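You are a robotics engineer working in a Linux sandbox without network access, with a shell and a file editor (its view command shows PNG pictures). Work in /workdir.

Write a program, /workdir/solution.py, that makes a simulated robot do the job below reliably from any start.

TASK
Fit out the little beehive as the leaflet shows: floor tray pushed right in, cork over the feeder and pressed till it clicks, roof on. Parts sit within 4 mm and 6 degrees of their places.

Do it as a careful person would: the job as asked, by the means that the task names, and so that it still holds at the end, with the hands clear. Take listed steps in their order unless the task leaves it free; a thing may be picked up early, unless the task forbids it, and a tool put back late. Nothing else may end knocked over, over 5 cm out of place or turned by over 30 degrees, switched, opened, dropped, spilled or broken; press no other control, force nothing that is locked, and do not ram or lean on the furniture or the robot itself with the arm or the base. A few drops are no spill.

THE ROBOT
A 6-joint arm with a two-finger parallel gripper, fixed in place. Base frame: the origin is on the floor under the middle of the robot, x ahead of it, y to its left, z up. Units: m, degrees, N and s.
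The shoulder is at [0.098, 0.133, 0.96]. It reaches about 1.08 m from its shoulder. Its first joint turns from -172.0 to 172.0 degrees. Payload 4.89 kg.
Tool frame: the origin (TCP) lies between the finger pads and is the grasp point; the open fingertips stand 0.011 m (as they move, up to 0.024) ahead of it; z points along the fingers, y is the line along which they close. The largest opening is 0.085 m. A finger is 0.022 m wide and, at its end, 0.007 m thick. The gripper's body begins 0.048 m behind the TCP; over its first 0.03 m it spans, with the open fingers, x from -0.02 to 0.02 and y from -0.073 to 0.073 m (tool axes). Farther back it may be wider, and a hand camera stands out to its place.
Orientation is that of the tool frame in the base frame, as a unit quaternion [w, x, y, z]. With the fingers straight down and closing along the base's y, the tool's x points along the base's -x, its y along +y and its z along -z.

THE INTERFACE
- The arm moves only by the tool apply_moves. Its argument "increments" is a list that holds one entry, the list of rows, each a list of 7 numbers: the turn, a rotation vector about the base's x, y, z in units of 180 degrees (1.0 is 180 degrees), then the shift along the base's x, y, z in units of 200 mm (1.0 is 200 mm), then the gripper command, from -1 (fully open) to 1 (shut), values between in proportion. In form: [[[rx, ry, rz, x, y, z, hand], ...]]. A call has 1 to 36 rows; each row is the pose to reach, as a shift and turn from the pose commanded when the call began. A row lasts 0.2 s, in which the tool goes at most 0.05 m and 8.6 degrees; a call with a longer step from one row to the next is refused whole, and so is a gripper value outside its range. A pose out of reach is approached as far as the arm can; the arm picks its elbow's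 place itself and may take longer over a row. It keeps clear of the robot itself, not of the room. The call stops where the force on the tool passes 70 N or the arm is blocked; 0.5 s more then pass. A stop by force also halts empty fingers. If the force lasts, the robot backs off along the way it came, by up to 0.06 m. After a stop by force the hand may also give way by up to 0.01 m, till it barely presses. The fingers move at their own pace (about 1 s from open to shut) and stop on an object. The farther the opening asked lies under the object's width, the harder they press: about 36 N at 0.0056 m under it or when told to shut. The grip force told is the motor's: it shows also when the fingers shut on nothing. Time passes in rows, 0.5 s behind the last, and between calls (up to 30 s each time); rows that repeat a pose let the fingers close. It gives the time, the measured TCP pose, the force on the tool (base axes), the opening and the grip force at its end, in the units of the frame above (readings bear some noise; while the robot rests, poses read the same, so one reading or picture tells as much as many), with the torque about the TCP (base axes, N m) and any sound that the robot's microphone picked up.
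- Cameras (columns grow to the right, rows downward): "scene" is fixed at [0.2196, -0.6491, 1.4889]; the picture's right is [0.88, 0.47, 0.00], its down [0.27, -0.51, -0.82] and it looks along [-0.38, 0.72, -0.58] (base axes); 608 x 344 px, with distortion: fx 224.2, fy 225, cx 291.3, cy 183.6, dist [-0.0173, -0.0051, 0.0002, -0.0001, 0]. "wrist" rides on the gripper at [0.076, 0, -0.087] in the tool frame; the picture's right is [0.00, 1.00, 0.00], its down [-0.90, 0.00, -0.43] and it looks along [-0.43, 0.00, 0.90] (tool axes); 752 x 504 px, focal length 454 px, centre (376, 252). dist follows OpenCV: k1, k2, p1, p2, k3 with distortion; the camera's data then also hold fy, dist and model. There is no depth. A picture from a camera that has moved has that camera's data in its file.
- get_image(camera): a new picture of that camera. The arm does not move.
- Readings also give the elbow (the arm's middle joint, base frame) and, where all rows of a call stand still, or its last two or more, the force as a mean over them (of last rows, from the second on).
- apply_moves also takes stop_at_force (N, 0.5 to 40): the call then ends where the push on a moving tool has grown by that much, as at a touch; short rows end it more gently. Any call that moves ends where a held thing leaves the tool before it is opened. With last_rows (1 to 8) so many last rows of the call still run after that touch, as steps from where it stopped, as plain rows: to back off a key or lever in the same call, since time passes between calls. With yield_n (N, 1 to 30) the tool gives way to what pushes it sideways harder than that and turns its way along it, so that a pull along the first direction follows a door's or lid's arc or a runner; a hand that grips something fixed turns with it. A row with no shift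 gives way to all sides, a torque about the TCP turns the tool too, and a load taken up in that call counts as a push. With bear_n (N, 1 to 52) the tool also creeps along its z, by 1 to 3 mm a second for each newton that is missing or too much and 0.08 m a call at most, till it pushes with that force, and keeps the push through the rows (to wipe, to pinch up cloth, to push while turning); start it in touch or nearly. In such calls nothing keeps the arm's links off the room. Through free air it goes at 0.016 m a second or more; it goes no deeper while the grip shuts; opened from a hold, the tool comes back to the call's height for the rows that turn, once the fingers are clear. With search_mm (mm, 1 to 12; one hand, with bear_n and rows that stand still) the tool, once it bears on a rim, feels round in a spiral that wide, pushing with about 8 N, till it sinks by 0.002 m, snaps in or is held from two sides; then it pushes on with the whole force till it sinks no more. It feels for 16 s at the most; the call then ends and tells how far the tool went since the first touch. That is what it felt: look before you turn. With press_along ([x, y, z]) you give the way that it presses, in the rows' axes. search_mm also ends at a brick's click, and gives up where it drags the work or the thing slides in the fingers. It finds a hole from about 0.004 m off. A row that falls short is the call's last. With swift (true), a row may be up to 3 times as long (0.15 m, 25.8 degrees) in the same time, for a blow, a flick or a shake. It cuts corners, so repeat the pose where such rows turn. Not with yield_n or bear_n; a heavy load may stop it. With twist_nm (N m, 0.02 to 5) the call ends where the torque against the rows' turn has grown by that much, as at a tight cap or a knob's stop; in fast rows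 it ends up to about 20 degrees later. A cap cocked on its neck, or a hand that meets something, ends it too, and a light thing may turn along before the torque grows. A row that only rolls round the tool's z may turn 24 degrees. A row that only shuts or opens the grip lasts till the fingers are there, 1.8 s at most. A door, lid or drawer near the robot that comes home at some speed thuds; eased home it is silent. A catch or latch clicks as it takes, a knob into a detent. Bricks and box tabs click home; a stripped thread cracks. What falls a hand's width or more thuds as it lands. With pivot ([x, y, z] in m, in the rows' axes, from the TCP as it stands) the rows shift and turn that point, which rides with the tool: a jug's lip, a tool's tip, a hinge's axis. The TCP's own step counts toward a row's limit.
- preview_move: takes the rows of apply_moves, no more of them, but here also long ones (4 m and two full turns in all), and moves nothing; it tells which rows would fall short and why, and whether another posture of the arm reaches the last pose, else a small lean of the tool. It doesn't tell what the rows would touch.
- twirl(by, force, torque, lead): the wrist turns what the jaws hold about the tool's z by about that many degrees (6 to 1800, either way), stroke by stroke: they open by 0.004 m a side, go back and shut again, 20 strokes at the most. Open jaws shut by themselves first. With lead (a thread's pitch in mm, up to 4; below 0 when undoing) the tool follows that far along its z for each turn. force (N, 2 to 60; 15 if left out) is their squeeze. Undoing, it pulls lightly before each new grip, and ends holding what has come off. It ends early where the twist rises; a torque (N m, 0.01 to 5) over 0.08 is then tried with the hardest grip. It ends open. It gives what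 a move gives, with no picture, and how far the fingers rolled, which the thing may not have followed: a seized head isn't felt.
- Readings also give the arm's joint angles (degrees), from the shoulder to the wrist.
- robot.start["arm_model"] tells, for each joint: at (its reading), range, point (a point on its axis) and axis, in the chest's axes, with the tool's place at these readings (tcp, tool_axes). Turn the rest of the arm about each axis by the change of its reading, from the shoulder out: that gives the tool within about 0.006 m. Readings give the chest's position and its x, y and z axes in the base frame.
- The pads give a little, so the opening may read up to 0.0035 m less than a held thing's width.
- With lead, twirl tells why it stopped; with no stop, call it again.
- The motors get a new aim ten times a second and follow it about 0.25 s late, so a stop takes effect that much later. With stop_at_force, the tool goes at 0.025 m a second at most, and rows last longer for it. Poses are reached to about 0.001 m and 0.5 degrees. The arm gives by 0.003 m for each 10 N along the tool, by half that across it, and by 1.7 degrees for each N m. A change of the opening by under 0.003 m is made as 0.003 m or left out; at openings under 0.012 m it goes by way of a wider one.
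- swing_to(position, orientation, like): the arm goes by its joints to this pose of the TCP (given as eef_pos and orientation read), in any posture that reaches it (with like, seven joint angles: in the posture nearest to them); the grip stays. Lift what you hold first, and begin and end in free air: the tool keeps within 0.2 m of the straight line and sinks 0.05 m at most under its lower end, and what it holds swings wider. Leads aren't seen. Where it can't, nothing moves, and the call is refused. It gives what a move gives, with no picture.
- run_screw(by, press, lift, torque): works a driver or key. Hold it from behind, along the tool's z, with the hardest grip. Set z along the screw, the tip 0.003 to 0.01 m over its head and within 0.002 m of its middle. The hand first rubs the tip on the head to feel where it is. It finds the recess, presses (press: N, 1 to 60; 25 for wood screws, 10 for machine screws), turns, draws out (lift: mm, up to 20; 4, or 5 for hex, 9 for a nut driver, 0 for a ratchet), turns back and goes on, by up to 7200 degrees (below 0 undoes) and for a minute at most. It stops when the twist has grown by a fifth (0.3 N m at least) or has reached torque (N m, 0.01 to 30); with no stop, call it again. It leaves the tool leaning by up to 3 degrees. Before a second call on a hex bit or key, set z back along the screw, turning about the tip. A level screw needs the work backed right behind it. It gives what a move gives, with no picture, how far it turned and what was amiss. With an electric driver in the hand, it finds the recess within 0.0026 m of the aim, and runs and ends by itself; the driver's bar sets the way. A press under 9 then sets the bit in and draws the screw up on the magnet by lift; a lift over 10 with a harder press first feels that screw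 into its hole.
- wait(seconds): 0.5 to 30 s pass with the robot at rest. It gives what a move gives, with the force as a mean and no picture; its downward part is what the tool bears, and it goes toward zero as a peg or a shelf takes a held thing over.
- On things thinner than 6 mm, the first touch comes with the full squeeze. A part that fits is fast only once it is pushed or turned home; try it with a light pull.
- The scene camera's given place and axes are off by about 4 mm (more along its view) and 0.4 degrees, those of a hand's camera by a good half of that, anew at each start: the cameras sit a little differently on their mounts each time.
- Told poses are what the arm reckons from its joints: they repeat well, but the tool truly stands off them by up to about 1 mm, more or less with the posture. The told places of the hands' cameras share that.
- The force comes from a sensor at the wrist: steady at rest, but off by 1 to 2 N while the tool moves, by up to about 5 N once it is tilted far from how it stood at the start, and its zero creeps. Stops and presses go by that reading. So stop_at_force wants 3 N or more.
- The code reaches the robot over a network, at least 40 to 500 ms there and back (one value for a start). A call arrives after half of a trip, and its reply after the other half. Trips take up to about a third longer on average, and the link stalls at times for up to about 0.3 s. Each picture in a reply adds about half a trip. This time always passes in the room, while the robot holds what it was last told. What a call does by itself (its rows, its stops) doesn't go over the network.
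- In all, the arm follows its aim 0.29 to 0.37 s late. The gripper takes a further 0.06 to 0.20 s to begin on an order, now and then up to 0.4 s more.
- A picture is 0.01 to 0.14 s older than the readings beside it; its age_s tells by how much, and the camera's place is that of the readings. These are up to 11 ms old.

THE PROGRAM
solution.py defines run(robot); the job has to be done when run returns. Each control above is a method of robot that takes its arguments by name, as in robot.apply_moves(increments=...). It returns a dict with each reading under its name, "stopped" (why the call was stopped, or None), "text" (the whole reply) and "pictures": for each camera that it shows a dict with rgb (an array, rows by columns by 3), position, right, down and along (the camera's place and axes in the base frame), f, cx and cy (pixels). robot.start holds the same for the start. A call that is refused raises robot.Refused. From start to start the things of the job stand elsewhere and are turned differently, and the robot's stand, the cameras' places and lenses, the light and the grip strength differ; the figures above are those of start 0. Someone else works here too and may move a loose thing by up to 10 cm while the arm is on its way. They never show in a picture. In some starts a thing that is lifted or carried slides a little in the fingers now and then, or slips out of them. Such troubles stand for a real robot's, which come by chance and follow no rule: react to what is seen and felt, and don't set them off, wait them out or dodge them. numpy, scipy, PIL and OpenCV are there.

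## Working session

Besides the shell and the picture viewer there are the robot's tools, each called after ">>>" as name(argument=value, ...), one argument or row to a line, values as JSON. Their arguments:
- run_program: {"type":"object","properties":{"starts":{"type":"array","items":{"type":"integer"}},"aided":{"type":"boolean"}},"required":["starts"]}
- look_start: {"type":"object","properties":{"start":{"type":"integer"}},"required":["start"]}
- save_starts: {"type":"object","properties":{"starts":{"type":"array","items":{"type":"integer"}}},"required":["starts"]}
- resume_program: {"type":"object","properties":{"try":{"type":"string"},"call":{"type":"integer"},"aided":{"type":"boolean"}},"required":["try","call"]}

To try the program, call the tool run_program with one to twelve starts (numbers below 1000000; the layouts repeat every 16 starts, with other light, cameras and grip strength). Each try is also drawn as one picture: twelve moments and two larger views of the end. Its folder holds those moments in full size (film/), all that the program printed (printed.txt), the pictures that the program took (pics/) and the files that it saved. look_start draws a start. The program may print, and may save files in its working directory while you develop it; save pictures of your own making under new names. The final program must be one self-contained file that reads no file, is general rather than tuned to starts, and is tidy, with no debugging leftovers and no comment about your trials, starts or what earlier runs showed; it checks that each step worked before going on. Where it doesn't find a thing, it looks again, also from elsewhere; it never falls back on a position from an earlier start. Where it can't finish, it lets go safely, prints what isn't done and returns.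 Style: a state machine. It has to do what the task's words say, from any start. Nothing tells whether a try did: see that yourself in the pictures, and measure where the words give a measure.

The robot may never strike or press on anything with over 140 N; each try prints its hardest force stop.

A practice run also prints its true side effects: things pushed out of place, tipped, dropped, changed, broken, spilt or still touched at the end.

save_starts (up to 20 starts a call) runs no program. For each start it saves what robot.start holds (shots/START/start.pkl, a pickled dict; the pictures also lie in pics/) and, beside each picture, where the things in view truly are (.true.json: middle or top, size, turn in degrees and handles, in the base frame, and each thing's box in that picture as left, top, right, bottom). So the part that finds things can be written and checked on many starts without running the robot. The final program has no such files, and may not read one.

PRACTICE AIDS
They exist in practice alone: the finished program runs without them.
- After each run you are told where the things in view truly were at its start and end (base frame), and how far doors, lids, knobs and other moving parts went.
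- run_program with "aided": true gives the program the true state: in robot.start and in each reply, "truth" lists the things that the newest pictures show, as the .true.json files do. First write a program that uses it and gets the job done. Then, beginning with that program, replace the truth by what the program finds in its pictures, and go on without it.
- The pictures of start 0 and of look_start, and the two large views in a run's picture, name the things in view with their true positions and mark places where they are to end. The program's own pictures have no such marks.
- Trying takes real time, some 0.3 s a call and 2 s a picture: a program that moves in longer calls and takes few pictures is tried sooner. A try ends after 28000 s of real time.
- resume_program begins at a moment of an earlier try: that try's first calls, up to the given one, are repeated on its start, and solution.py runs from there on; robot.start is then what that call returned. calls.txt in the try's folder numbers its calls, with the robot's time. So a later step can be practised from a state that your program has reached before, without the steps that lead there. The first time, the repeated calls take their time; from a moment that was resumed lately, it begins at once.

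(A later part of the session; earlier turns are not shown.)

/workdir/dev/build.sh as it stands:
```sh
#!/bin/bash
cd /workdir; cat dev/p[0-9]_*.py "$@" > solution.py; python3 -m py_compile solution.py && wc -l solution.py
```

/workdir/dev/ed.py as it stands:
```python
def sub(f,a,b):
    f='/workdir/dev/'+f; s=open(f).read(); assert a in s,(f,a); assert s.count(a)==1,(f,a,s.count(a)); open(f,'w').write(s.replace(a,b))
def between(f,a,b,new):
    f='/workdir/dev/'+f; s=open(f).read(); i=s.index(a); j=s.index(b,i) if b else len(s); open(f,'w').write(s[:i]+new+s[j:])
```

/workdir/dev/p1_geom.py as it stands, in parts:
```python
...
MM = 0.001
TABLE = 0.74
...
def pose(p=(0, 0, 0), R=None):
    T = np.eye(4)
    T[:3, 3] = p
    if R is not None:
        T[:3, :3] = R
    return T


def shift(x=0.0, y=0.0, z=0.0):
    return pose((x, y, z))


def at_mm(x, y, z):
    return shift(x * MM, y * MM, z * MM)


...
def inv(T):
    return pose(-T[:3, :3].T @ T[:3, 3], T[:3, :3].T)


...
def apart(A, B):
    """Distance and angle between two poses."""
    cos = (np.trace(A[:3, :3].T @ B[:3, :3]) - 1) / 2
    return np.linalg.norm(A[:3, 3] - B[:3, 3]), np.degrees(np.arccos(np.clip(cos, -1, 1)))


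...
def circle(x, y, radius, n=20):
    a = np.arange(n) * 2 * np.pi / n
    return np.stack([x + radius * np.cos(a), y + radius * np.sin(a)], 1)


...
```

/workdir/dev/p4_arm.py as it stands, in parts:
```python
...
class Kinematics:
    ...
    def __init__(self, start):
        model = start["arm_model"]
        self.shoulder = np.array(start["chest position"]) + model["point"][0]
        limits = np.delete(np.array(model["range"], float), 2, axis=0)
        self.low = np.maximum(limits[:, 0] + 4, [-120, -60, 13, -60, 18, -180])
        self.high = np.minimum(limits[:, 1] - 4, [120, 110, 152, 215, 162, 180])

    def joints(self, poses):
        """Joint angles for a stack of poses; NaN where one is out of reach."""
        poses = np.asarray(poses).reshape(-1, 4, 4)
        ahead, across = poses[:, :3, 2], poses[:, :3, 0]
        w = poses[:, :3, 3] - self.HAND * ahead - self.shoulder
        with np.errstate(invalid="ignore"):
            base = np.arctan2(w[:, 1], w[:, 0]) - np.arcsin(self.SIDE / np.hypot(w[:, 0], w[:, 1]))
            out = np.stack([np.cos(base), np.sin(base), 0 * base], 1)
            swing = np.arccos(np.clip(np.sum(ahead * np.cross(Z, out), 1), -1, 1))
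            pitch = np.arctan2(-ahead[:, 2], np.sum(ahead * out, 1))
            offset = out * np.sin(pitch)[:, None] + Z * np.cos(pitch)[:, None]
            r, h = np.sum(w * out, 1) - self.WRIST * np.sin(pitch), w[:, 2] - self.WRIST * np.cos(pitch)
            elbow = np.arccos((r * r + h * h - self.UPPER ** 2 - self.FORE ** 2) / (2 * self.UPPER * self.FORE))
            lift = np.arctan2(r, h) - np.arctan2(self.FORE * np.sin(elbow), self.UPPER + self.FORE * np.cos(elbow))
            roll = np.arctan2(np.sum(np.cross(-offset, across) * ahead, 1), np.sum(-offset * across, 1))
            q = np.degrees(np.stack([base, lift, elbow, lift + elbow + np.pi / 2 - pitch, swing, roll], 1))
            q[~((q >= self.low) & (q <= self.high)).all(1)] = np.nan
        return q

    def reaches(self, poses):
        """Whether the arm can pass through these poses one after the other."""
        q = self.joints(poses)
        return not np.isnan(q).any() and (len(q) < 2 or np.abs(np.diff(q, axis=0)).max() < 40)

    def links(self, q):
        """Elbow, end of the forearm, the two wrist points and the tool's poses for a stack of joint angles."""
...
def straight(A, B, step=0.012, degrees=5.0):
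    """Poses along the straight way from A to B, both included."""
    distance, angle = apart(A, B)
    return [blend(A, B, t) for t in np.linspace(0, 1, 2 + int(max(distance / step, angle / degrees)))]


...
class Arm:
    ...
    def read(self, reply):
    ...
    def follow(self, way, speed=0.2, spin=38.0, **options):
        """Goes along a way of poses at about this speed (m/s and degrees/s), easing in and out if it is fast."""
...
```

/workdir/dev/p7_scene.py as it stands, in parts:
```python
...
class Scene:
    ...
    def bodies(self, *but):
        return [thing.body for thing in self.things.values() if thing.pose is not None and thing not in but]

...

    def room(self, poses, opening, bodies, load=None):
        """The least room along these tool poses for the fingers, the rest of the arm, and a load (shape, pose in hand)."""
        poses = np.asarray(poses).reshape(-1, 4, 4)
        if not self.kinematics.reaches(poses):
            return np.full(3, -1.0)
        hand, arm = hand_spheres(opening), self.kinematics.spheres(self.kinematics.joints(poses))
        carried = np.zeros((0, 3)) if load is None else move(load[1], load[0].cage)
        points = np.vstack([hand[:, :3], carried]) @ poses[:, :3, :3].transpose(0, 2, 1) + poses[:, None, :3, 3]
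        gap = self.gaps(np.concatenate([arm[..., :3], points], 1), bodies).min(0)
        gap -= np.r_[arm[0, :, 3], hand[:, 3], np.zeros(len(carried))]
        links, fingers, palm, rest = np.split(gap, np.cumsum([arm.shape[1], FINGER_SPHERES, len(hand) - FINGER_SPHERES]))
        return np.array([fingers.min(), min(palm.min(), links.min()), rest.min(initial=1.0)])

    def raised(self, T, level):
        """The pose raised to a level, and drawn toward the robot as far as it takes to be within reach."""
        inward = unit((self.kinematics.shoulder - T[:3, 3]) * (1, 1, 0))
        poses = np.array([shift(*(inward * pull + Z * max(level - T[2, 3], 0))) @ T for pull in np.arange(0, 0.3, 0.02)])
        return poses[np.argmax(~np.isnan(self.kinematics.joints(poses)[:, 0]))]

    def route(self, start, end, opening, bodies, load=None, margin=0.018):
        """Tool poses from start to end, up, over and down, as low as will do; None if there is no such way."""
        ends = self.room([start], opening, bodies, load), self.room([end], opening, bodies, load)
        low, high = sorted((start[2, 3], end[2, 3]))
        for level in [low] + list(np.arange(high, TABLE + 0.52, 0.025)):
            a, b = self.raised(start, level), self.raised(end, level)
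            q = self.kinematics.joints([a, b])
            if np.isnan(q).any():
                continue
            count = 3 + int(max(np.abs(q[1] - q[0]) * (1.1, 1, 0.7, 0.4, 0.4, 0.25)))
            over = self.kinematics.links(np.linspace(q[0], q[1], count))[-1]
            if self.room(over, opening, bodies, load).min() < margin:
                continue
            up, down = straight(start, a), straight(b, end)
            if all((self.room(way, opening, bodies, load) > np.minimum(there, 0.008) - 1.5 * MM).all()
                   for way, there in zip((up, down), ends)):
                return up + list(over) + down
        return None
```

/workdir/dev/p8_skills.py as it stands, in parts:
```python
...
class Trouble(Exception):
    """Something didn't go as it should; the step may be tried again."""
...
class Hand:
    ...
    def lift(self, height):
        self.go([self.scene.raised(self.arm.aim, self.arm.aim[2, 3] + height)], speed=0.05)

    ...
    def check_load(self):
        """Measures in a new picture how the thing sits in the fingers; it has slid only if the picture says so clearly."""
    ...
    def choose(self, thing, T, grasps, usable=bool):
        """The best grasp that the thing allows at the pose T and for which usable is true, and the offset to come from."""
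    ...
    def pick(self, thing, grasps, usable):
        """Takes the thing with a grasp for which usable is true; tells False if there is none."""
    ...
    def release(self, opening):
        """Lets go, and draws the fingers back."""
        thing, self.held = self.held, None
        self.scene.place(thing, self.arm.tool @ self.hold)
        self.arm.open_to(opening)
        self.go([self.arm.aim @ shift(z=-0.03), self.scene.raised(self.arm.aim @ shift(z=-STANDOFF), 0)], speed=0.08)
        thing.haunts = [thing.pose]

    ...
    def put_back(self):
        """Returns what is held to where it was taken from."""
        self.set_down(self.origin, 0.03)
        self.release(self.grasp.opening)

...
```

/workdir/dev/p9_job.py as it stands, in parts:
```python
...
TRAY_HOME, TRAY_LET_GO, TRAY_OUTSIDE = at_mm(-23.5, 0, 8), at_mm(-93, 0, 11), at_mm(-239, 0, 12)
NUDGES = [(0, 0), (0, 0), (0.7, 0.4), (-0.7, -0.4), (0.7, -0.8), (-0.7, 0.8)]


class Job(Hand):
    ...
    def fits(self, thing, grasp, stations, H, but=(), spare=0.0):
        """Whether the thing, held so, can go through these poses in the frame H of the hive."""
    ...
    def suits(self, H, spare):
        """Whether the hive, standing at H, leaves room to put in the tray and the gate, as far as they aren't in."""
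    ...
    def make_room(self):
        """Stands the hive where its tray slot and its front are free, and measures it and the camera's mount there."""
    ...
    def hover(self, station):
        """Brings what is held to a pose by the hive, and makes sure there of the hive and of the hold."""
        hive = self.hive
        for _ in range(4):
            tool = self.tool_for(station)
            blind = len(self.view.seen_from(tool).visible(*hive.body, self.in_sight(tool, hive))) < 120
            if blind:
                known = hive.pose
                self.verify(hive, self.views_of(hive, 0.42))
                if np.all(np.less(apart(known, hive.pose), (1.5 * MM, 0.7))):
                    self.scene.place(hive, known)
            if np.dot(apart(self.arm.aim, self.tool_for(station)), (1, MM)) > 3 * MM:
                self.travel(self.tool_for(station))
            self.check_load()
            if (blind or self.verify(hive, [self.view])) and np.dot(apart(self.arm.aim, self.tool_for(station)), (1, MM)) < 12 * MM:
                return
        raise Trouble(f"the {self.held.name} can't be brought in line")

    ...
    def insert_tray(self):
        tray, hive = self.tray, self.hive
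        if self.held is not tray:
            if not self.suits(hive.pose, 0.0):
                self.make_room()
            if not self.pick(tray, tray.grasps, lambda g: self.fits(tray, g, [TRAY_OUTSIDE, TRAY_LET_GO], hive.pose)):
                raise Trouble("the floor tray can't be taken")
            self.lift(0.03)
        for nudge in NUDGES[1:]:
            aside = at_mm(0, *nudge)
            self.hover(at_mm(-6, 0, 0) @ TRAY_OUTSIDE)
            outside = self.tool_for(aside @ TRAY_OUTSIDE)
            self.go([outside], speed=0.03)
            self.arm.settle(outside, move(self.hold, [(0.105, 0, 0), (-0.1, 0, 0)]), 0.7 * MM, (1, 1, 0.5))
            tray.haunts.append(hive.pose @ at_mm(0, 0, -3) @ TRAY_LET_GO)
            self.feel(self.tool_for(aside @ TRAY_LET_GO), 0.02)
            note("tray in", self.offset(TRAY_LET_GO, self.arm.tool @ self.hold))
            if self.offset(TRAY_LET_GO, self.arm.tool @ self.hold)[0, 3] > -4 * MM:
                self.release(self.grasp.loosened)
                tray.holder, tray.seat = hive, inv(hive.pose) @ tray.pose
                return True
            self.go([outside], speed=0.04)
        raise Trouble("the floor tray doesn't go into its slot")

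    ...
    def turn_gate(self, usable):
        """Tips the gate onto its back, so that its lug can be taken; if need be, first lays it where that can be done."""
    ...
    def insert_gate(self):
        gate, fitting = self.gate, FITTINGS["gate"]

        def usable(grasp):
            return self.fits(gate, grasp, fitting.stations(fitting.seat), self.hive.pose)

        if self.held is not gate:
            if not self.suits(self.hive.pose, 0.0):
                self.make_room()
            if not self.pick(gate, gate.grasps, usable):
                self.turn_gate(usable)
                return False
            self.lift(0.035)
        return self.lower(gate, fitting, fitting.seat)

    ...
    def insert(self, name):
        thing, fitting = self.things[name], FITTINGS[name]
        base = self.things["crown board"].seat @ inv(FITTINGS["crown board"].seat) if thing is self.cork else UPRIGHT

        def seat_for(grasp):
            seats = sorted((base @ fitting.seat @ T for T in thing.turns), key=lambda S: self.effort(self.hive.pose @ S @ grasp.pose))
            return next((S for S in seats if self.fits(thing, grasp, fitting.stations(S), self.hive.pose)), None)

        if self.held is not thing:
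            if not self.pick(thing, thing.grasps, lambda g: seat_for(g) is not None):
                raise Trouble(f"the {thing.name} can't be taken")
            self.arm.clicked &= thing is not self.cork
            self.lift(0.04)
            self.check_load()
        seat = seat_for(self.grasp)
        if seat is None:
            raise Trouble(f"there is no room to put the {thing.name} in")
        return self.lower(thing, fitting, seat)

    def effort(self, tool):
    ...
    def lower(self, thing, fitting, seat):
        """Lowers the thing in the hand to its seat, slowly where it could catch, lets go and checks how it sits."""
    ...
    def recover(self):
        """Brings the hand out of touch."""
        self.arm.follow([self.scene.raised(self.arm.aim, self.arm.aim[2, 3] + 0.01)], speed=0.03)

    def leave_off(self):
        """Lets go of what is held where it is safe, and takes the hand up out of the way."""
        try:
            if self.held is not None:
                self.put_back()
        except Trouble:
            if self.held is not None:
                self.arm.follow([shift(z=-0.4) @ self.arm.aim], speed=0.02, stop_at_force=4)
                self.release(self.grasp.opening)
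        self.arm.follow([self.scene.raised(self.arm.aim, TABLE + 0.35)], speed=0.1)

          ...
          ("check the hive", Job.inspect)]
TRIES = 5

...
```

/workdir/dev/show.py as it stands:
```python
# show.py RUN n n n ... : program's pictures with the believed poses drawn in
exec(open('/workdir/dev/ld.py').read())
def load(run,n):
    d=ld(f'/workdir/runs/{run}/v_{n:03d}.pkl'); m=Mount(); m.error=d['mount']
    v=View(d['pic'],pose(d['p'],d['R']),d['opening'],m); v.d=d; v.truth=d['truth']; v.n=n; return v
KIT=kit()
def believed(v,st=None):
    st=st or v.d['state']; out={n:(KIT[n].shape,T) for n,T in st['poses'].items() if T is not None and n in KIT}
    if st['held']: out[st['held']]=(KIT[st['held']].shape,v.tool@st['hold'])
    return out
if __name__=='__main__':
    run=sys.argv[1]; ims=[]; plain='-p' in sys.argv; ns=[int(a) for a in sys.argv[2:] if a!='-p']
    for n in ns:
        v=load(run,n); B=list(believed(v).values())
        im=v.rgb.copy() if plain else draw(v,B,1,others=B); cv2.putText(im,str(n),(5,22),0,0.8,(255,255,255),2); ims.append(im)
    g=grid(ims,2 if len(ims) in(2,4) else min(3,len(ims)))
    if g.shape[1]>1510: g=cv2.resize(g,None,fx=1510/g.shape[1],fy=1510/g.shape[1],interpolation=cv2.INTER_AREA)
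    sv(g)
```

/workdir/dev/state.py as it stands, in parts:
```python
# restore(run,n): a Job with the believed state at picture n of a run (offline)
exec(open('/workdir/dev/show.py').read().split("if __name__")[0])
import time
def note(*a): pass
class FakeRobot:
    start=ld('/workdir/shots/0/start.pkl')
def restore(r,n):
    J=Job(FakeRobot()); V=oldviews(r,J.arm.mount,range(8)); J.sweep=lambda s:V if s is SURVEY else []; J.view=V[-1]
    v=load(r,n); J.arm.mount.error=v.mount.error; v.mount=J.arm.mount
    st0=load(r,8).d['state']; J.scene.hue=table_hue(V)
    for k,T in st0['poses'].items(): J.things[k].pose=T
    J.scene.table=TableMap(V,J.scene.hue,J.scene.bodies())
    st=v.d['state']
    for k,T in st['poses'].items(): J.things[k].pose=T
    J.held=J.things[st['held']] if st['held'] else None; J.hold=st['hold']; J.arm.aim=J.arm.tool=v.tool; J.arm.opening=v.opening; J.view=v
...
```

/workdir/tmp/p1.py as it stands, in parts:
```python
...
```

```bash
cd /workdir; cat dev/ed.py; cat > tmp/e.py <<'EOF'
exec(open('/workdir/dev/ed.py').read())
sub('p4_arm.py','''        self.low = np.maximum(limits[:, 0] + 4, [-120, -60, 13, -60, 18, -180])
        self.high = np.minimum(limits[:, 1] - 4, [120, 110, 152, 215, 162, 180])
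''','''        self.low = np.maximum(limits[:, 0], [-124, -64, 2, -64, 14, -180])
        self.high = np.minimum(limits[:, 1], [124, 112, 156, 219, 166, 180])
        self.spare = np.array([4, 4, 11, 4, 4, 4])
''')
sub('p4_arm.py','''    def joints(self, poses):
        """Joint angles for a stack of poses; NaN where one is out of reach."""''','''    def joints(self, poses, at_ease=False):
        """Joint angles for a stack of poses; NaN where one is out of reach or, if asked, close to a joint's end."""''')
sub('p4_arm.py','''            q[~((q >= self.low) & (q <= self.high)).all(1)] = np.nan''','''            q[~(np.minimum(q - self.low, self.high - q) >= self.spare * at_ease).all(1)] = np.nan''')
sub('p4_arm.py','''    def reaches(self, poses):
        """Whether the arm can pass through these poses one after the other."""
        q = self.joints(poses)''','''    def reaches(self, poses, at_ease=True):
        """Whether the arm can pass through these poses one after the other."""
        q = self.joints(poses, at_ease)''')
sub('p7_scene.py','''    def room(self, poses, opening, bodies, load=None):''','''    def room(self, poses, opening, bodies, load=None, at_ease=True):''')
sub('p7_scene.py','''        if not self.kinematics.reaches(poses):''','''        if not self.kinematics.reaches(poses, at_ease):''')
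between('p7_scene.py','        poses = np.array([shift(*(inward * pull','@@END','') if 0 else None
s=open('/workdir/dev/p7_scene.py').read()
i=s.index('        poses = np.array([shift(*(inward * pull')
s=s[:i]+'''        poses = np.array([shift(*(inward * pull + Z * max(level - T[2, 3], 0))) @ T for pull in np.arange(0, 0.3, 0.02)])
        q = np.vstack([self.kinematics.joints(poses, at_ease) for at_ease in (True, False)])
        return poses[np.argmax(~np.isnan(q[:, 0])) % len(poses)]

    def route(self, start, end, opening, bodies, load=None, margin=0.018):
        """Tool poses from start to end, up, over and down, as low as will do; None if there is no such way."""
        def room(poses):
            return self.room(poses, opening, bodies, load, at_ease=False)

        def climb(T, aside, level):
            foot = shift(*aside) @ T
            way = straight(T, foot) + straight(foot, self.raised(foot, level))
            return way if (room(way) > np.minimum(room([T]), 0.008) - 1.5 * MM).all() else None

        steps = [(0, 0)] + [tuple(p) for radius in (0.015, 0.04) for p in circle(0, 0, radius, 8)]
        asides = [next((step for step in steps if climb(T, step, T[2, 3] + 0.15)), steps[0]) for T in (start, end)]
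        low, high = sorted((start[2, 3], end[2, 3]))
        for level in [low] + list(np.arange(high, TABLE + 0.52, 0.025)):
            for first, last in itertools.product(*({steps[0]: 0, aside: 0} for aside in asides)):
                up, down = climb(start, first, level), climb(end, last, level)
                if up and down:
                    q = self.kinematics.joints([up[-1], down[-1]])
                    count = 3 + int(max(np.abs(q[1] - q[0]) * (1.1, 1, 0.7, 0.4, 0.4, 0.25)))
                    over = self.kinematics.links(np.linspace(q[0], q[1], count))[-1]
                    if room(over).min() >= margin:
                        return up + list(over) + down[::-1]
        return None
'''
open('/workdir/dev/p7_scene.py','w').write(s)
EOF
python3 tmp/e.py; cat > tmp/r1.py <<'EOF'
exec(open('/workdir/dev/state.py').read())
J=restore('020_start9',28); K=J.arm.kinematics
ex=J.things['excluder']; g,back=J.choose(ex,ex.pose,ex.grasps); end=shift(*back)@ex.pose@g.entry
t=time.time(); w=J.scene.route(J.arm.aim,end,J.arm.opening,J.scene.bodies(),None,0.05); print(w and len(w),time.time()-t)
J=restore('020_start12',19); K=J.arm.kinematics
t=time.time(); w=J.scene.route(J.arm.aim,shift(0,0.3,0.15)@J.arm.aim,J.arm.opening,J.scene.bodies(J.held),J.load,0.025); print(w and len(w),time.time()-t)
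print(np.array(w)[:8,:3,3])
EOF
OMP_NUM_THREADS=1 python3 tmp/r1.py
```

```text
def sub(f,a,b):
    f='/workdir/dev/'+f; s=open(f).read(); assert a in s,(f,a); assert s.count(a)==1,(f,a,s.count(a)); open(f,'w').write(s.replace(a,b))
def between(f,a,b,new):
    f='/workdir/dev/'+f; s=open(f).read(); i=s.index(a); j=s.index(b,i) if b else len(s); open(f,'w').write(s[:i]+new+s[j:])
40 0.02711629867553711
55 0.09194588661193848
[[0.6598 0.0181 0.807 ]
 [0.6523 0.0181 0.807 ]
 [0.6448 0.0181 0.807 ]
 [0.6448 0.0181 0.807 ]
 [0.6448 0.0181 0.8185]
 [0.6448 0.0181 0.8301]
 [0.6448 0.0181 0.8416]
 [0.6448 0.0181 0.8532]]
```

```bash
cd /workdir; cat > tmp/e.py <<'EOF'
exec(open('/workdir/dev/ed.py').read())
sub('p7_scene.py','np.minimum(room([T]), 0.008)','np.clip(room([T]), -0.05, 0.008)')
sub('p9_job.py','''        if self.held is not tray:
            if not self.suits(hive.pose, 0.0):
                self.make_room()
            if not self.pick(tray, tray.grasps, lambda g: self.fits(tray, g, [TRAY_OUTSIDE, TRAY_LET_GO], hive.pose)):
                raise Trouble("the floor tray can't be taken")
            self.lift(0.03)
        for nudge in NUDGES[1:]:
            aside = at_mm(0, *nudge)
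''','''        if not self.suits(hive.pose, 0.0):
            self.make_room()
        if not self.pick(tray, tray.grasps, lambda g: self.fits(tray, g, [TRAY_OUTSIDE, TRAY_LET_GO], hive.pose)):
            raise Trouble("the floor tray can't be taken")
        self.lift(0.03)
        for nudge in TRAY_NUDGES:
            aside = at_mm(0, *nudge)
''')
sub('p9_job.py','''NUDGES = [(0, 0), (0, 0), (0.7, 0.4), (-0.7, -0.4), (0.7, -0.8), (-0.7, 0.8)]
''','''NUDGES = [(0, 0), (0, 0), (0.7, 0.4), (-0.7, -0.4), (0.7, -0.8), (-0.7, 0.8)]
TRAY_NUDGES = [(0, 0), (0, 2.5), (0, -2.5), (1, 0), (-1, 0)]
''')
sub('p9_job.py','''        if self.held is not gate:
            if not self.suits(self.hive.pose, 0.0):
                self.make_room()
            if not self.pick(gate, gate.grasps, usable):
                self.turn_gate(usable)
                return False
            self.lift(0.035)
        return''','''        if not self.suits(self.hive.pose, 0.0):
            self.make_room()
        if not self.pick(gate, gate.grasps, usable):
            self.turn_gate(usable)
            return False
        self.lift(0.035)
        return''')
sub('p9_job.py','''        if self.held is not thing:
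            if not self.pick(thing, thing.grasps, lambda g: seat_for(g) is not None):
                raise Trouble(f"the {thing.name} can't be taken")
            self.arm.clicked &= thing is not self.cork
            self.lift(0.04)
            self.check_load()
        seat = seat_for(self.grasp)
        if seat is None:
            raise Trouble(f"there is no room to put the {thing.name} in")
        return self.lower(thing, fitting, seat)
''','''        if not self.pick(thing, thing.grasps, lambda g: seat_for(g) is not None):
            raise Trouble(f"the {thing.name} can't be taken")
        self.arm.clicked &= thing is not self.cork
        self.lift(0.04)
        self.check_load()
        return self.lower(thing, fitting, seat_for(self.grasp))
''')
sub('p9_job.py','''            self.check_load()
            if (blind or''','''            self.check_load()
            if np.any(np.greater(apart(inv(self.hold), self.grasp.pose), (8 * MM, 10))):
                raise Trouble(f"the {self.held.name} has slid in the fingers")
            if (blind or''')
sub('p9_job.py','''        """Brings the hand out of touch."""
        self.arm.follow([self.scene.raised(self.arm.aim, self.arm.aim[2, 3] + 0.01)], speed=0.03)

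    def leave_off(self):
        """Lets go of what is held where it is safe, and takes the hand up out of the way."""
        try:
            if self.held is not None:
                self.put_back()
        except Trouble:
            if self.held is not None:
                self.arm.follow([shift(z=-0.4) @ self.arm.aim], speed=0.02, stop_at_force=4)
                self.release(self.grasp.opening)
        self.arm''','''        """Brings the hand out of touch, and lets go of what it holds where that is safe."""
        self.arm.follow([self.scene.raised(self.arm.aim, self.arm.aim[2, 3] + 0.01)], speed=0.03)
        try:
            if self.held is not None:
                self.put_back()
        except Trouble:
            if self.held is not None:
                self.arm.follow([shift(z=-0.4) @ self.arm.aim], speed=0.02, stop_at_force=4)
                self.release(self.grasp.opening)

    def leave_off(self):
        """Takes the hand up out of the way."""
        self.arm''')
sub('p9_job.py','TRIES = 5','TRIES = 7')
EOF
python3 tmp/e.py; dev/build.sh dev/dbg.py; OMP_NUM_THREADS=1 python3 tmp/p1.py 020_start9 020_start12
```

```text
1791 solution.py
020_start9 r=1.03 side 0 skew 14 ends 0 roof 0.0 cork 0.0 crown 0.0 floor 0.0 feede 0.0 exclu 0.0 frame 0.0 hive 0.0 suits True 1s
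020_start12 r=0.62 side 76 skew 204 ends 0 roof 0.0 cork 0.0 crown 0.0 floor 0.0 feede 0.0 exclu 0.0 frame 0.0 hive 0.0 suits False 3s
```

>>> run_program(
  starts=[6,7,8,9,11,12,13,14,15,17,18,20],
  aided=true,
)

```text
start 6: the program ran to its end; ended at 715 s after 316 calls; force stops 0; side effects: none; picture: runs/021_start6/film.png
truly, at the start (base frame, m): hive body middle [0.607, 0.196, 0.813], turned -127.0 degrees; floor tray middle [0.399, 0.319, 0.754], turned 129.0 degrees; entrance gate middle [0.928, -0.134, 0.751], turned 30.0 degrees; queen excluder middle [0.778, -0.098, 0.803], turned -37.0 degrees; feeder middle [0.311, 0.517, 0.792], turned 20.0 degrees; comb frame middle [0.643, 0.005, 0.798], turned -37.0 degrees; comb frame middle [0.676, -0.021, 0.798], turned -37.0 degrees; comb frame middle [0.71, -0.046, 0.798], turned -37.0 degrees; comb frame middle [0.743, -0.071, 0.798], turned -37.0 degrees; crown board middle [0.476, 0.577, 0.751], turned -35.0 degrees; hive roof middle [0.987, -0.011, 0.778], turned 138.0 degrees; cork middle [0.864, -0.277, 0.75], turned 71.0 degrees; frame holder middle [0.711, -0.047, 0.754], turned -37.0 degrees
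truly, at the end (base frame, m): hive body middle [0.652, 0.176, 0.813], turned -37.0 degrees; entrance gate middle [0.569, 0.155, 0.802], turned -38.0 degrees; hive roof middle [0.66, 0.189, 0.908], turned 143.0 degrees; frame holder middle [0.712, -0.048, 0.754], turned -37.0 degrees; gate holder middle [0.887, -0.145, 0.753], turned 45.0 degrees
The hive is fitted out.

start 7: the program ran to its end; ended at 330 s after 148 calls; force stops 0; side effects: nuc gate on the floor; picture: runs/021_start7/film.png
truly, at the start (base frame, m): hive body middle [0.574, 0.202, 0.813], turned 69.0 degrees; floor tray middle [0.309, 0.388, 0.754], turned 98.0 degrees; entrance gate middle [0.836, -0.215, 0.745], turned 54.0 degrees; queen excluder middle [0.774, -0.074, 0.803], turned -45.0 degrees; feeder middle [0.202, 0.518, 0.792], turned 124.0 degrees; comb frame middle [0.654, 0.046, 0.798], turned -45.0 degrees; comb frame middle [0.684, 0.016, 0.798], turned -45.0 degrees; comb frame middle [0.713, -0.013, 0.798], turned -45.0 degrees; comb frame middle [0.743, -0.043, 0.798], turned -45.0 degrees; crown board middle [0.485, 0.499, 0.751], turned -36.0 degrees; hive roof middle [0.855, 0.084, 0.778], turned -44.0 degrees; cork middle [0.943, -0.086, 0.75], turned 158.0 degrees
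truly, at the end (base frame, m): hive body middle [0.593, 0.224, 0.813], turned 69.0 degrees; floor tray middle [0.57, 0.207, 0.762], turned 69.0 degrees; entrance gate middle [0.16, 0.225, 0.013], turned -173.0 degrees; queen excluder middle [0.774, -0.074, 0.803], turned -45.0 degrees; comb frame middle [0.654, 0.046, 0.798], turned -45.0 degrees; comb frame middle [0.684, 0.016, 0.798], turned -45.0 degrees; comb frame middle [0.713, -0.013, 0.798], turned -45.0 degrees; comb frame middle [0.743, -0.043, 0.798], turned -45.0 degrees; crown board middle [0.485, 0.499, 0.751], turned -36.0 degrees; hive roof middle [0.855, 0.084, 0.778], turned -44.0 degrees; cork middle [0.943, -0.086, 0.75], turned 158.0 degrees; frame holder middle [0.714, -0.014, 0.754], turned -45.0 degrees
While trying to put the floor tray in: the floor tray slipped out of the fingers.
While trying to put the floor tray in: the floor tray slipped out of the fingers.
While trying to put the gate in: the gate slipped out of the fingers.
While trying to put the gate in: the gate can't be taken.
While trying to put the gate in: the gate can't be taken.
While trying to put the gate in: the gate can't be taken.
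While trying to put the gate in: the gate can't be taken.
While trying to put the gate in: the gate can't be taken.
While trying to put the gate in: the gate can't be taken.
Not done: put the gate in; put the excluder in; put the feeder in; put the frame 1 in; put the frame 2 in; put the frame 3 in; put the frame 4 in; put the crown board in; put the cork in; press the cork till it clicks; put the roof on; check the hive.

start 8: the program ran to its end; ended at 81 s after 24 calls; force stops 0; side effects: none; picture: runs/021_start8/film.png
truly, at the start (base frame, m): hive body middle [0.512, 0.167, 0.813], turned -130.0 degrees; floor tray middle [0.335, 0.322, 0.754], turned 163.0 degrees; entrance gate middle [0.821, -0.231, 0.751], turned -64.0 degrees; queen excluder middle [0.702, -0.132, 0.803], turned -54.0 degrees; feeder middle [0.214, 0.47, 0.792], turned -51.0 degrees; comb frame middle [0.602, 0.006, 0.798], turned -54.0 degrees; comb frame middle [0.627, -0.028, 0.798], turned -54.0 degrees; comb frame middle [0.651, -0.062, 0.798], turned -54.0 degrees; comb frame middle [0.676, -0.096, 0.798], turned -54.0 degrees; crown board middle [0.481, 0.465, 0.751], turned -40.0 degrees; hive roof middle [0.839, 0.063, 0.778], turned -43.0 degrees; cork middle [0.723, -0.222, 0.75], turned 133.0 degrees
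truly, at the end (base frame, m): hive body middle [0.512, 0.167, 0.813], turned -130.0 degrees; floor tray middle [0.335, 0.322, 0.754], turned 163.0 degrees; entrance gate middle [0.821, -0.231, 0.751], turned -64.0 degrees; queen excluder middle [0.702, -0.132, 0.803], turned -54.0 degrees; feeder middle [0.214, 0.47, 0.792], turned -51.0 degrees; comb frame middle [0.602, 0.006, 0.798], turned -54.0 degrees; comb frame middle [0.627, -0.028, 0.798], turned -54.0 degrees; comb frame middle [0.651, -0.062, 0.798], turned -54.0 degrees; comb frame middle [0.676, -0.096, 0.798], turned -54.0 degrees; crown board middle [0.481, 0.465, 0.751], turned -40.0 degrees; hive roof middle [0.839, 0.063, 0.778], turned -43.0 degrees; cork middle [0.723, -0.222, 0.75], turned 133.0 degrees; frame holder middle [0.652, -0.063, 0.754], turned -54.0 degrees
While trying to make room round the hive: there is no place for the hive.
While trying to make room round the hive: there is no place for the hive.
While trying to make room round the hive: there is no place for the hive.
While trying to make room round the hive: there is no place for the hive.
While trying to make room round the hive: there is no place for the hive.
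While trying to make room round the hive: there is no place for the hive.
While trying to make room round the hive: there is no place for the hive.
Not done: make room round the hive; put the floor tray in; push the floor tray home; put the gate in; put the excluder in; put the feeder in; put the frame 1 in; put the frame 2 in; put the frame 3 in; put the frame 4 in; put the crown board in; put the cork in; press the cork till it clicks; put the roof on; check the hive.

start 9: the program ran to its end; ended at 914 s after 411 calls; force stops 0; side effects: none; picture: runs/021_start9/film.png
truly, at the start (base frame, m): hive body middle [0.673, 0.188, 0.813], turned 74.0 degrees; floor tray middle [0.4, 0.324, 0.754], turned -79.0 degrees; entrance gate middle [1.047, -0.279, 0.745], turned 134.0 degrees; queen excluder middle [0.838, -0.134, 0.803], turned -42.0 degrees; feeder middle [0.392, 0.581, 0.792], turned -102.0 degrees; comb frame middle [0.71, -0.021, 0.798], turned -42.0 degrees; comb frame middle [0.742, -0.049, 0.798], turned -42.0 degrees; comb frame middle [0.773, -0.077, 0.798], turned -42.0 degrees; comb frame middle [0.805, -0.105, 0.798], turned -42.0 degrees; crown board middle [0.63, 0.507, 0.751], turned 52.0 degrees; hive roof middle [0.951, 0.01, 0.778], turned -41.0 degrees; cork middle [0.77, -0.224, 0.75], turned -168.0 degrees
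truly, at the end (base frame, m): hive body middle [0.673, 0.188, 0.813], turned 74.0 degrees; floor tray middle [0.652, 0.169, 0.762], turned 74.0 degrees; hive roof middle [0.659, 0.191, 0.908], turned -106.0 degrees
While trying to put the gate in: the fingers missed the gate.
While trying to put the gate in: the fingers missed the gate.
While trying to put the gate in: the fingers missed the gate.
While trying to put the gate in: the arm was stopped: stopped in row 4: the held thing left the tool; the commanded pose is now the measured one.
While trying to put the frame 3 in: the frame 3 slipped out of the fingers.
While trying to put the crown board in: the fingers missed the crown board.
While trying to put the roof on: the roof slipped out of the fingers.
The hive is fitted out.

start 11: the program ran to its end; ended at 108 s after 44 calls; force stops 0; side effects: none; picture: runs/021_start11/film.png
truly, at the start (base frame, m): hive body middle [0.59, 0.199, 0.813], turned 54.0 degrees; floor tray middle [0.309, 0.296, 0.754], turned -41.0 degrees; entrance gate middle [0.885, -0.299, 0.745], turned -120.0 degrees; queen excluder middle [0.774, -0.145, 0.803], turned -45.0 degrees; feeder middle [0.225, 0.548, 0.792], turned -46.0 degrees; comb frame middle [0.654, -0.025, 0.798], turned -45.0 degrees; comb frame middle [0.684, -0.054, 0.798], turned -45.0 degrees; comb frame middle [0.713, -0.084, 0.798], turned -45.0 degrees; comb frame middle [0.743, -0.114, 0.798], turned -45.0 degrees; crown board middle [0.437, 0.557, 0.751], turned 130.0 degrees; hive roof middle [0.837, 0.048, 0.778], turned -43.0 degrees; cork middle [0.684, -0.209, 0.75], turned 163.0 degrees
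truly, at the end (base frame, m): hive body middle [0.594, 0.182, 0.813], turned 69.0 degrees; floor tray middle [0.309, 0.296, 0.754], turned -41.0 degrees; entrance gate middle [0.885, -0.299, 0.745], turned -120.0 degrees; queen excluder middle [0.774, -0.145, 0.803], turned -45.0 degrees; feeder middle [0.225, 0.548, 0.792], turned -46.0 degrees; comb frame middle [0.654, -0.025, 0.798], turned -45.0 degrees; comb frame middle [0.684, -0.054, 0.798], turned -45.0 degrees; comb frame middle [0.713, -0.084, 0.798], turned -45.0 degrees; comb frame middle [0.743, -0.114, 0.798], turned -45.0 degrees; crown board middle [0.437, 0.557, 0.751], turned 130.0 degrees; hive roof middle [0.837, 0.048, 0.778], turned -43.0 degrees; cork middle [0.684, -0.209, 0.75], turned 163.0 degrees; leaflet middle [0.814, 0.439, 0.873], turned -43.0 degrees
While trying to put the floor tray in: the floor tray can't be taken.
While trying to put the floor tray in: the floor tray can't be taken.
While trying to put the floor tray in: the floor tray can't be taken.
While trying to put the floor tray in: the floor tray can't be taken.
While trying to put the floor tray in: the floor tray can't be taken.
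While trying to put the floor tray in: the floor tray can't be taken.
While trying to put the floor tray in: the floor tray can't be taken.
Not done: put the floor tray in; push the floor tray home; put the gate in; put the excluder in; put the feeder in; put the frame 1 in; put the frame 2 in; put the frame 3 in; put the frame 4 in; put the crown board in; put the cork in; press the cork till it clicks; put the roof on; check the hive.

start 12: the program ran to its end; ended at 713 s after 314 calls; force stops 0; side effects: none; picture: runs/021_start12/film.png
truly, at the start (base frame, m): hive body middle [0.58, 0.307, 0.813], turned -43.0 degrees; floor tray middle [0.393, 0.511, 0.754], turned -36.0 degrees; entrance gate middle [0.674, 0.025, 0.745], turned -62.0 degrees; queen excluder middle [0.81, 0.032, 0.803], turned -45.0 degrees; feeder middle [0.314, 0.706, 0.792], turned -21.0 degrees; comb frame middle [0.689, 0.152, 0.798], turned -45.0 degrees; comb frame middle [0.719, 0.122, 0.798], turned -45.0 degrees; comb frame middle [0.749, 0.093, 0.798], turned -45.0 degrees; comb frame middle [0.779, 0.063, 0.798], turned -45.0 degrees; crown board middle [0.51, 0.617, 0.751], turned -40.0 degrees; hive roof middle [0.919, 0.209, 0.778], turned -49.0 degrees; cork middle [0.928, -0.121, 0.75], turned -112.0 degrees
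truly, at the end (base frame, m): hive body middle [0.602, 0.304, 0.813], turned -43.0 degrees; entrance gate middle [0.518, 0.291, 0.802], turned -43.0 degrees; hive roof middle [0.613, 0.315, 0.908], turned -43.0 degrees; frame holder middle [0.75, 0.092, 0.754], turned -45.0 degrees; gate holder middle [0.887, -0.004, 0.753], turned 45.0 degrees
The hive is fitted out.

start 13: the program ran to its end; ended at 768 s after 328 calls; force stops 0; side effects: none; picture: runs/021_start13/film.png
truly, at the start (base frame, m): hive body middle [0.557, 0.288, 0.813], turned 65.0 degrees; floor tray middle [0.342, 0.45, 0.754], turned -51.0 degrees; entrance gate middle [0.613, -0.063, 0.745], turned 10.0 degrees; queen excluder middle [0.739, -0.039, 0.803], turned -45.0 degrees; feeder middle [0.241, 0.351, 0.792], turned 56.0 degrees; comb frame middle [0.619, 0.081, 0.798], turned -45.0 degrees; comb frame middle [0.648, 0.052, 0.798], turned -45.0 degrees; comb frame middle [0.678, 0.022, 0.798], turned -45.0 degrees; comb frame middle [0.708, -0.008, 0.798], turned -45.0 degrees; crown board middle [0.44, 0.66, 0.751], turned -53.0 degrees; hive roof middle [0.923, 0.043, 0.778], turned -55.0 degrees; cork middle [0.862, -0.132, 0.75], turned 45.0 degrees; frame holder middle [0.679, 0.021, 0.754], turned -45.0 degrees; gate holder middle [0.817, -0.074, 0.753], turned 45.0 degrees
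truly, at the end (base frame, m): hive body middle [0.541, 0.292, 0.813], turned 80.0 degrees; floor tray middle [0.522, 0.271, 0.762], turned 80.0 degrees; hive roof middle [0.527, 0.295, 0.908], turned -100.0 degrees
While trying to put the crown board in: the fingers missed the crown board.
The hive is fitted out.

start 14: the program ran to its end; ended at 98 s after 43 calls; force stops 0; side effects: none; picture: runs/021_start14/film.png
truly, at the start (base frame, m): hive body middle [0.64, 0.191, 0.813], turned 52.0 degrees; floor tray middle [0.413, 0.349, 0.754], turned -42.0 degrees; entrance gate middle [0.651, -0.091, 0.745], turned -76.0 degrees; queen excluder middle [0.795, -0.095, 0.803], turned -52.0 degrees; feeder middle [0.35, 0.581, 0.792], turned 48.0 degrees; comb frame middle [0.69, 0.039, 0.798], turned -52.0 degrees; comb frame middle [0.716, 0.006, 0.798], turned -52.0 degrees; comb frame middle [0.742, -0.027, 0.798], turned -52.0 degrees; comb frame middle [0.768, -0.06, 0.798], turned -52.0 degrees; crown board middle [0.509, 0.465, 0.751], turned -43.0 degrees; hive roof middle [0.966, 0.019, 0.778], turned -45.0 degrees; cork middle [0.878, -0.274, 0.75], turned 133.0 degrees
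truly, at the end (base frame, m): hive body middle [0.643, 0.214, 0.813], turned 67.0 degrees; floor tray middle [0.413, 0.349, 0.754], turned -42.0 degrees; entrance gate middle [0.651, -0.091, 0.745], turned -76.0 degrees; queen excluder middle [0.795, -0.095, 0.803], turned -52.0 degrees; feeder middle [0.35, 0.581, 0.792], turned 48.0 degrees; comb frame middle [0.69, 0.039, 0.798], turned -52.0 degrees; comb frame middle [0.716, 0.006, 0.798], turned -52.0 degrees; comb frame middle [0.742, -0.027, 0.798], turned -52.0 degrees; comb frame middle [0.768, -0.06, 0.798], turned -52.0 degrees; crown board middle [0.509, 0.465, 0.751], turned -43.0 degrees; hive roof middle [0.966, 0.019, 0.778], turned -45.0 degrees; cork middle [0.878, -0.274, 0.75], turned 133.0 degrees; leaflet middle [0.811, 0.421, 0.873], turned -45.0 degrees
While trying to put the floor tray in: the floor tray can't be taken.
While trying to put the floor tray in: the floor tray can't be taken.
While trying to put the floor tray in: the floor tray can't be taken.
While trying to put the floor tray in: the floor tray can't be taken.
While trying to put the floor tray in: the floor tray can't be taken.
While trying to put the floor tray in: the floor tray can't be taken.
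While trying to put the floor tray in: the floor tray can't be taken.
Not done: put the floor tray in; push the floor tray home; put the gate in; put the excluder in; put the feeder in; put the frame 1 in; put the frame 2 in; put the frame 3 in; put the frame 4 in; put the crown board in; put the cork in; press the cork till it clicks; put the roof on; check the hive.

start 15: the program ran to its end; ended at 678 s after 308 calls; force stops 0; side effects: none; picture: runs/021_start15/film.png
truly, at the start (base frame, m): hive body middle [0.678, 0.178, 0.813], turned 130.0 degrees; floor tray middle [0.47, 0.33, 0.754], turned -105.0 degrees; entrance gate middle [1.032, -0.19, 0.745], turned 63.0 degrees; queen excluder middle [0.877, -0.116, 0.803], turned -42.0 degrees; feeder middle [0.316, 0.456, 0.792], turned -31.0 degrees; comb frame middle [0.751, -0.001, 0.798], turned -42.0 degrees; comb frame middle [0.782, -0.029, 0.798], turned -42.0 degrees; comb frame middle [0.813, -0.058, 0.798], turned -42.0 degrees; comb frame middle [0.844, -0.086, 0.798], turned -42.0 degrees; crown board middle [0.591, 0.493, 0.751], turned -48.0 degrees; hive roof middle [1.103, 0.058, 0.778], turned -137.0 degrees; cork middle [0.953, -0.279, 0.75], turned -34.0 degrees
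truly, at the end (base frame, m): hive body middle [0.679, 0.186, 0.813], turned 70.0 degrees; floor tray middle [0.656, 0.168, 0.762], turned 70.0 degrees; hive roof middle [0.665, 0.191, 0.908], turned -110.0 degrees
The hive is fitted out.

start 17: the program ran to its end; ended at 736 s after 309 calls; force stops 0; side effects: none; picture: runs/021_start17/film.png
truly, at the start (base frame, m): hive body middle [0.69, 0.245, 0.813], turned -42.0 degrees; floor tray middle [0.418, 0.422, 0.754], turned -82.0 degrees; entrance gate middle [0.957, -0.17, 0.745], turned 42.0 degrees; queen excluder middle [0.874, -0.048, 0.803], turned -43.0 degrees; feeder middle [0.292, 0.615, 0.792], turned 101.0 degrees; comb frame middle [0.75, 0.067, 0.798], turned -43.0 degrees; comb frame middle [0.78, 0.039, 0.798], turned -43.0 degrees; comb frame middle [0.811, 0.01, 0.798], turned -43.0 degrees; comb frame middle [0.842, -0.018, 0.798], turned -43.0 degrees; crown board middle [0.587, 0.532, 0.751], turned -45.0 degrees; hive roof middle [0.972, 0.12, 0.778], turned -44.0 degrees; cork middle [1.065, -0.104, 0.75], turned 36.0 degrees
truly, at the end (base frame, m): hive body middle [0.69, 0.245, 0.813], turned -42.0 degrees; floor tray middle [0.682, 0.273, 0.762], turned -42.0 degrees; entrance gate middle [0.605, 0.231, 0.802], turned -42.0 degrees; hive roof middle [0.7, 0.256, 0.908], turned -42.0 degrees; leaflet middle [0.847, 0.584, 0.873], turned -52.0 degrees
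While trying to put the frame 1 in: the frame 1 slipped out of the fingers.
The hive is fitted out.

start 18: the program ran to its end; ended at 743 s after 325 calls; force stops 0; side effects: none; picture: runs/021_start18/film.png
truly, at the start (base frame, m): hive body middle [0.525, 0.225, 0.813], turned -132.0 degrees; floor tray middle [0.318, 0.373, 0.754], turned -57.0 degrees; entrance gate middle [0.84, -0.233, 0.745], turned 137.0 degrees; queen excluder middle [0.71, -0.056, 0.803], turned -52.0 degrees; feeder middle [0.192, 0.641, 0.792], turned 75.0 degrees; comb frame middle [0.605, 0.078, 0.798], turned -52.0 degrees; comb frame middle [0.631, 0.045, 0.798], turned -52.0 degrees; comb frame middle [0.657, 0.012, 0.798], turned -52.0 degrees; comb frame middle [0.683, -0.021, 0.798], turned -52.0 degrees; crown board middle [0.436, 0.57, 0.751], turned 147.0 degrees; hive roof middle [0.864, 0.104, 0.778], turned -36.0 degrees; cork middle [0.959, -0.121, 0.75], turned -171.0 degrees; leaflet middle [0.831, 0.493, 0.873], turned -40.0 degrees
truly, at the end (base frame, m): hive body middle [0.589, 0.242, 0.813], turned -28.0 degrees; floor tray middle [0.575, 0.268, 0.762], turned -28.0 degrees; entrance gate middle [0.51, 0.207, 0.802], turned -28.0 degrees; hive roof middle [0.596, 0.255, 0.908], turned -28.0 degrees; leaflet middle [0.831, 0.493, 0.873], turned -40.0 degrees
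While trying to make room round the hive: the fingers missed the hive.
The hive is fitted out.

start 20: the program ran to its end; ended at 1000 s after 469 calls; force stops 0; side effects: nuc frame on the floor; picture: runs/021_start20/film.png
truly, at the start (base frame, m): hive body middle [0.658, 0.134, 0.813], turned 38.0 degrees; floor tray middle [0.407, 0.249, 0.754], turned -117.0 degrees; entrance gate middle [0.995, -0.172, 0.745], turned 44.0 degrees; queen excluder middle [0.794, -0.183, 0.803], turned -44.0 degrees; feeder middle [0.405, 0.514, 0.792], turned 9.0 degrees; comb frame middle [0.672, -0.065, 0.798], turned -44.0 degrees; comb frame middle [0.702, -0.094, 0.798], turned -44.0 degrees; comb frame middle [0.732, -0.123, 0.798], turned -44.0 degrees; comb frame middle [0.763, -0.153, 0.798], turned -44.0 degrees; crown board middle [0.57, 0.392, 0.751], turned 139.0 degrees; hive roof middle [0.888, 0.005, 0.778], turned -45.0 degrees; cork middle [0.929, -0.293, 0.75], turned 81.0 degrees
truly, at the end (base frame, m): hive body middle [0.683, 0.156, 0.813], turned 53.0 degrees; floor tray middle [0.657, 0.145, 0.762], turned 53.0 degrees; entrance gate middle [0.704, 0.073, 0.802], turned 53.0 degrees; queen excluder middle [0.699, 0.201, 0.821], turned 53.0 degrees; feeder middle [0.718, 0.229, 0.818], turned 53.0 degrees; comb frame middle [0.682, 0.18, 0.827], turned 53.0 degrees; comb frame middle [0.661, 0.151, 0.827], turned 53.0 degrees; comb frame middle [0.639, 0.122, 0.827], turned 54.0 degrees; crown board middle [0.57, 0.392, 0.751], turned 139.0 degrees; hive roof middle [0.888, 0.005, 0.778], turned -45.0 degrees; cork middle [0.929, -0.293, 0.75], turned 81.0 degrees; frame holder middle [0.735, -0.126, 0.754],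 turned -44.0 degrees
While trying to put the feeder in: the fingers missed the feeder.
While trying to put the frame 4 in: the frame 4 slipped out of the fingers.
While trying to put the frame 4 in: the frame 4 isn't to be seen.
While trying to put the frame 4 in: the frame 4 isn't to be seen.
While trying to put the frame 4 in: the frame 4 isn't to be seen.
While trying to put the frame 4 in: the frame 4 isn't to be seen.
While trying to put the frame 4 in: the frame 4 isn't to be seen.
While trying to put the frame 4 in: the frame 4 isn't to be seen.
Not done: put the frame 4 in; put the crown board in; put the cork in; press the cork till it clicks; put the roof on; check the hive.
```

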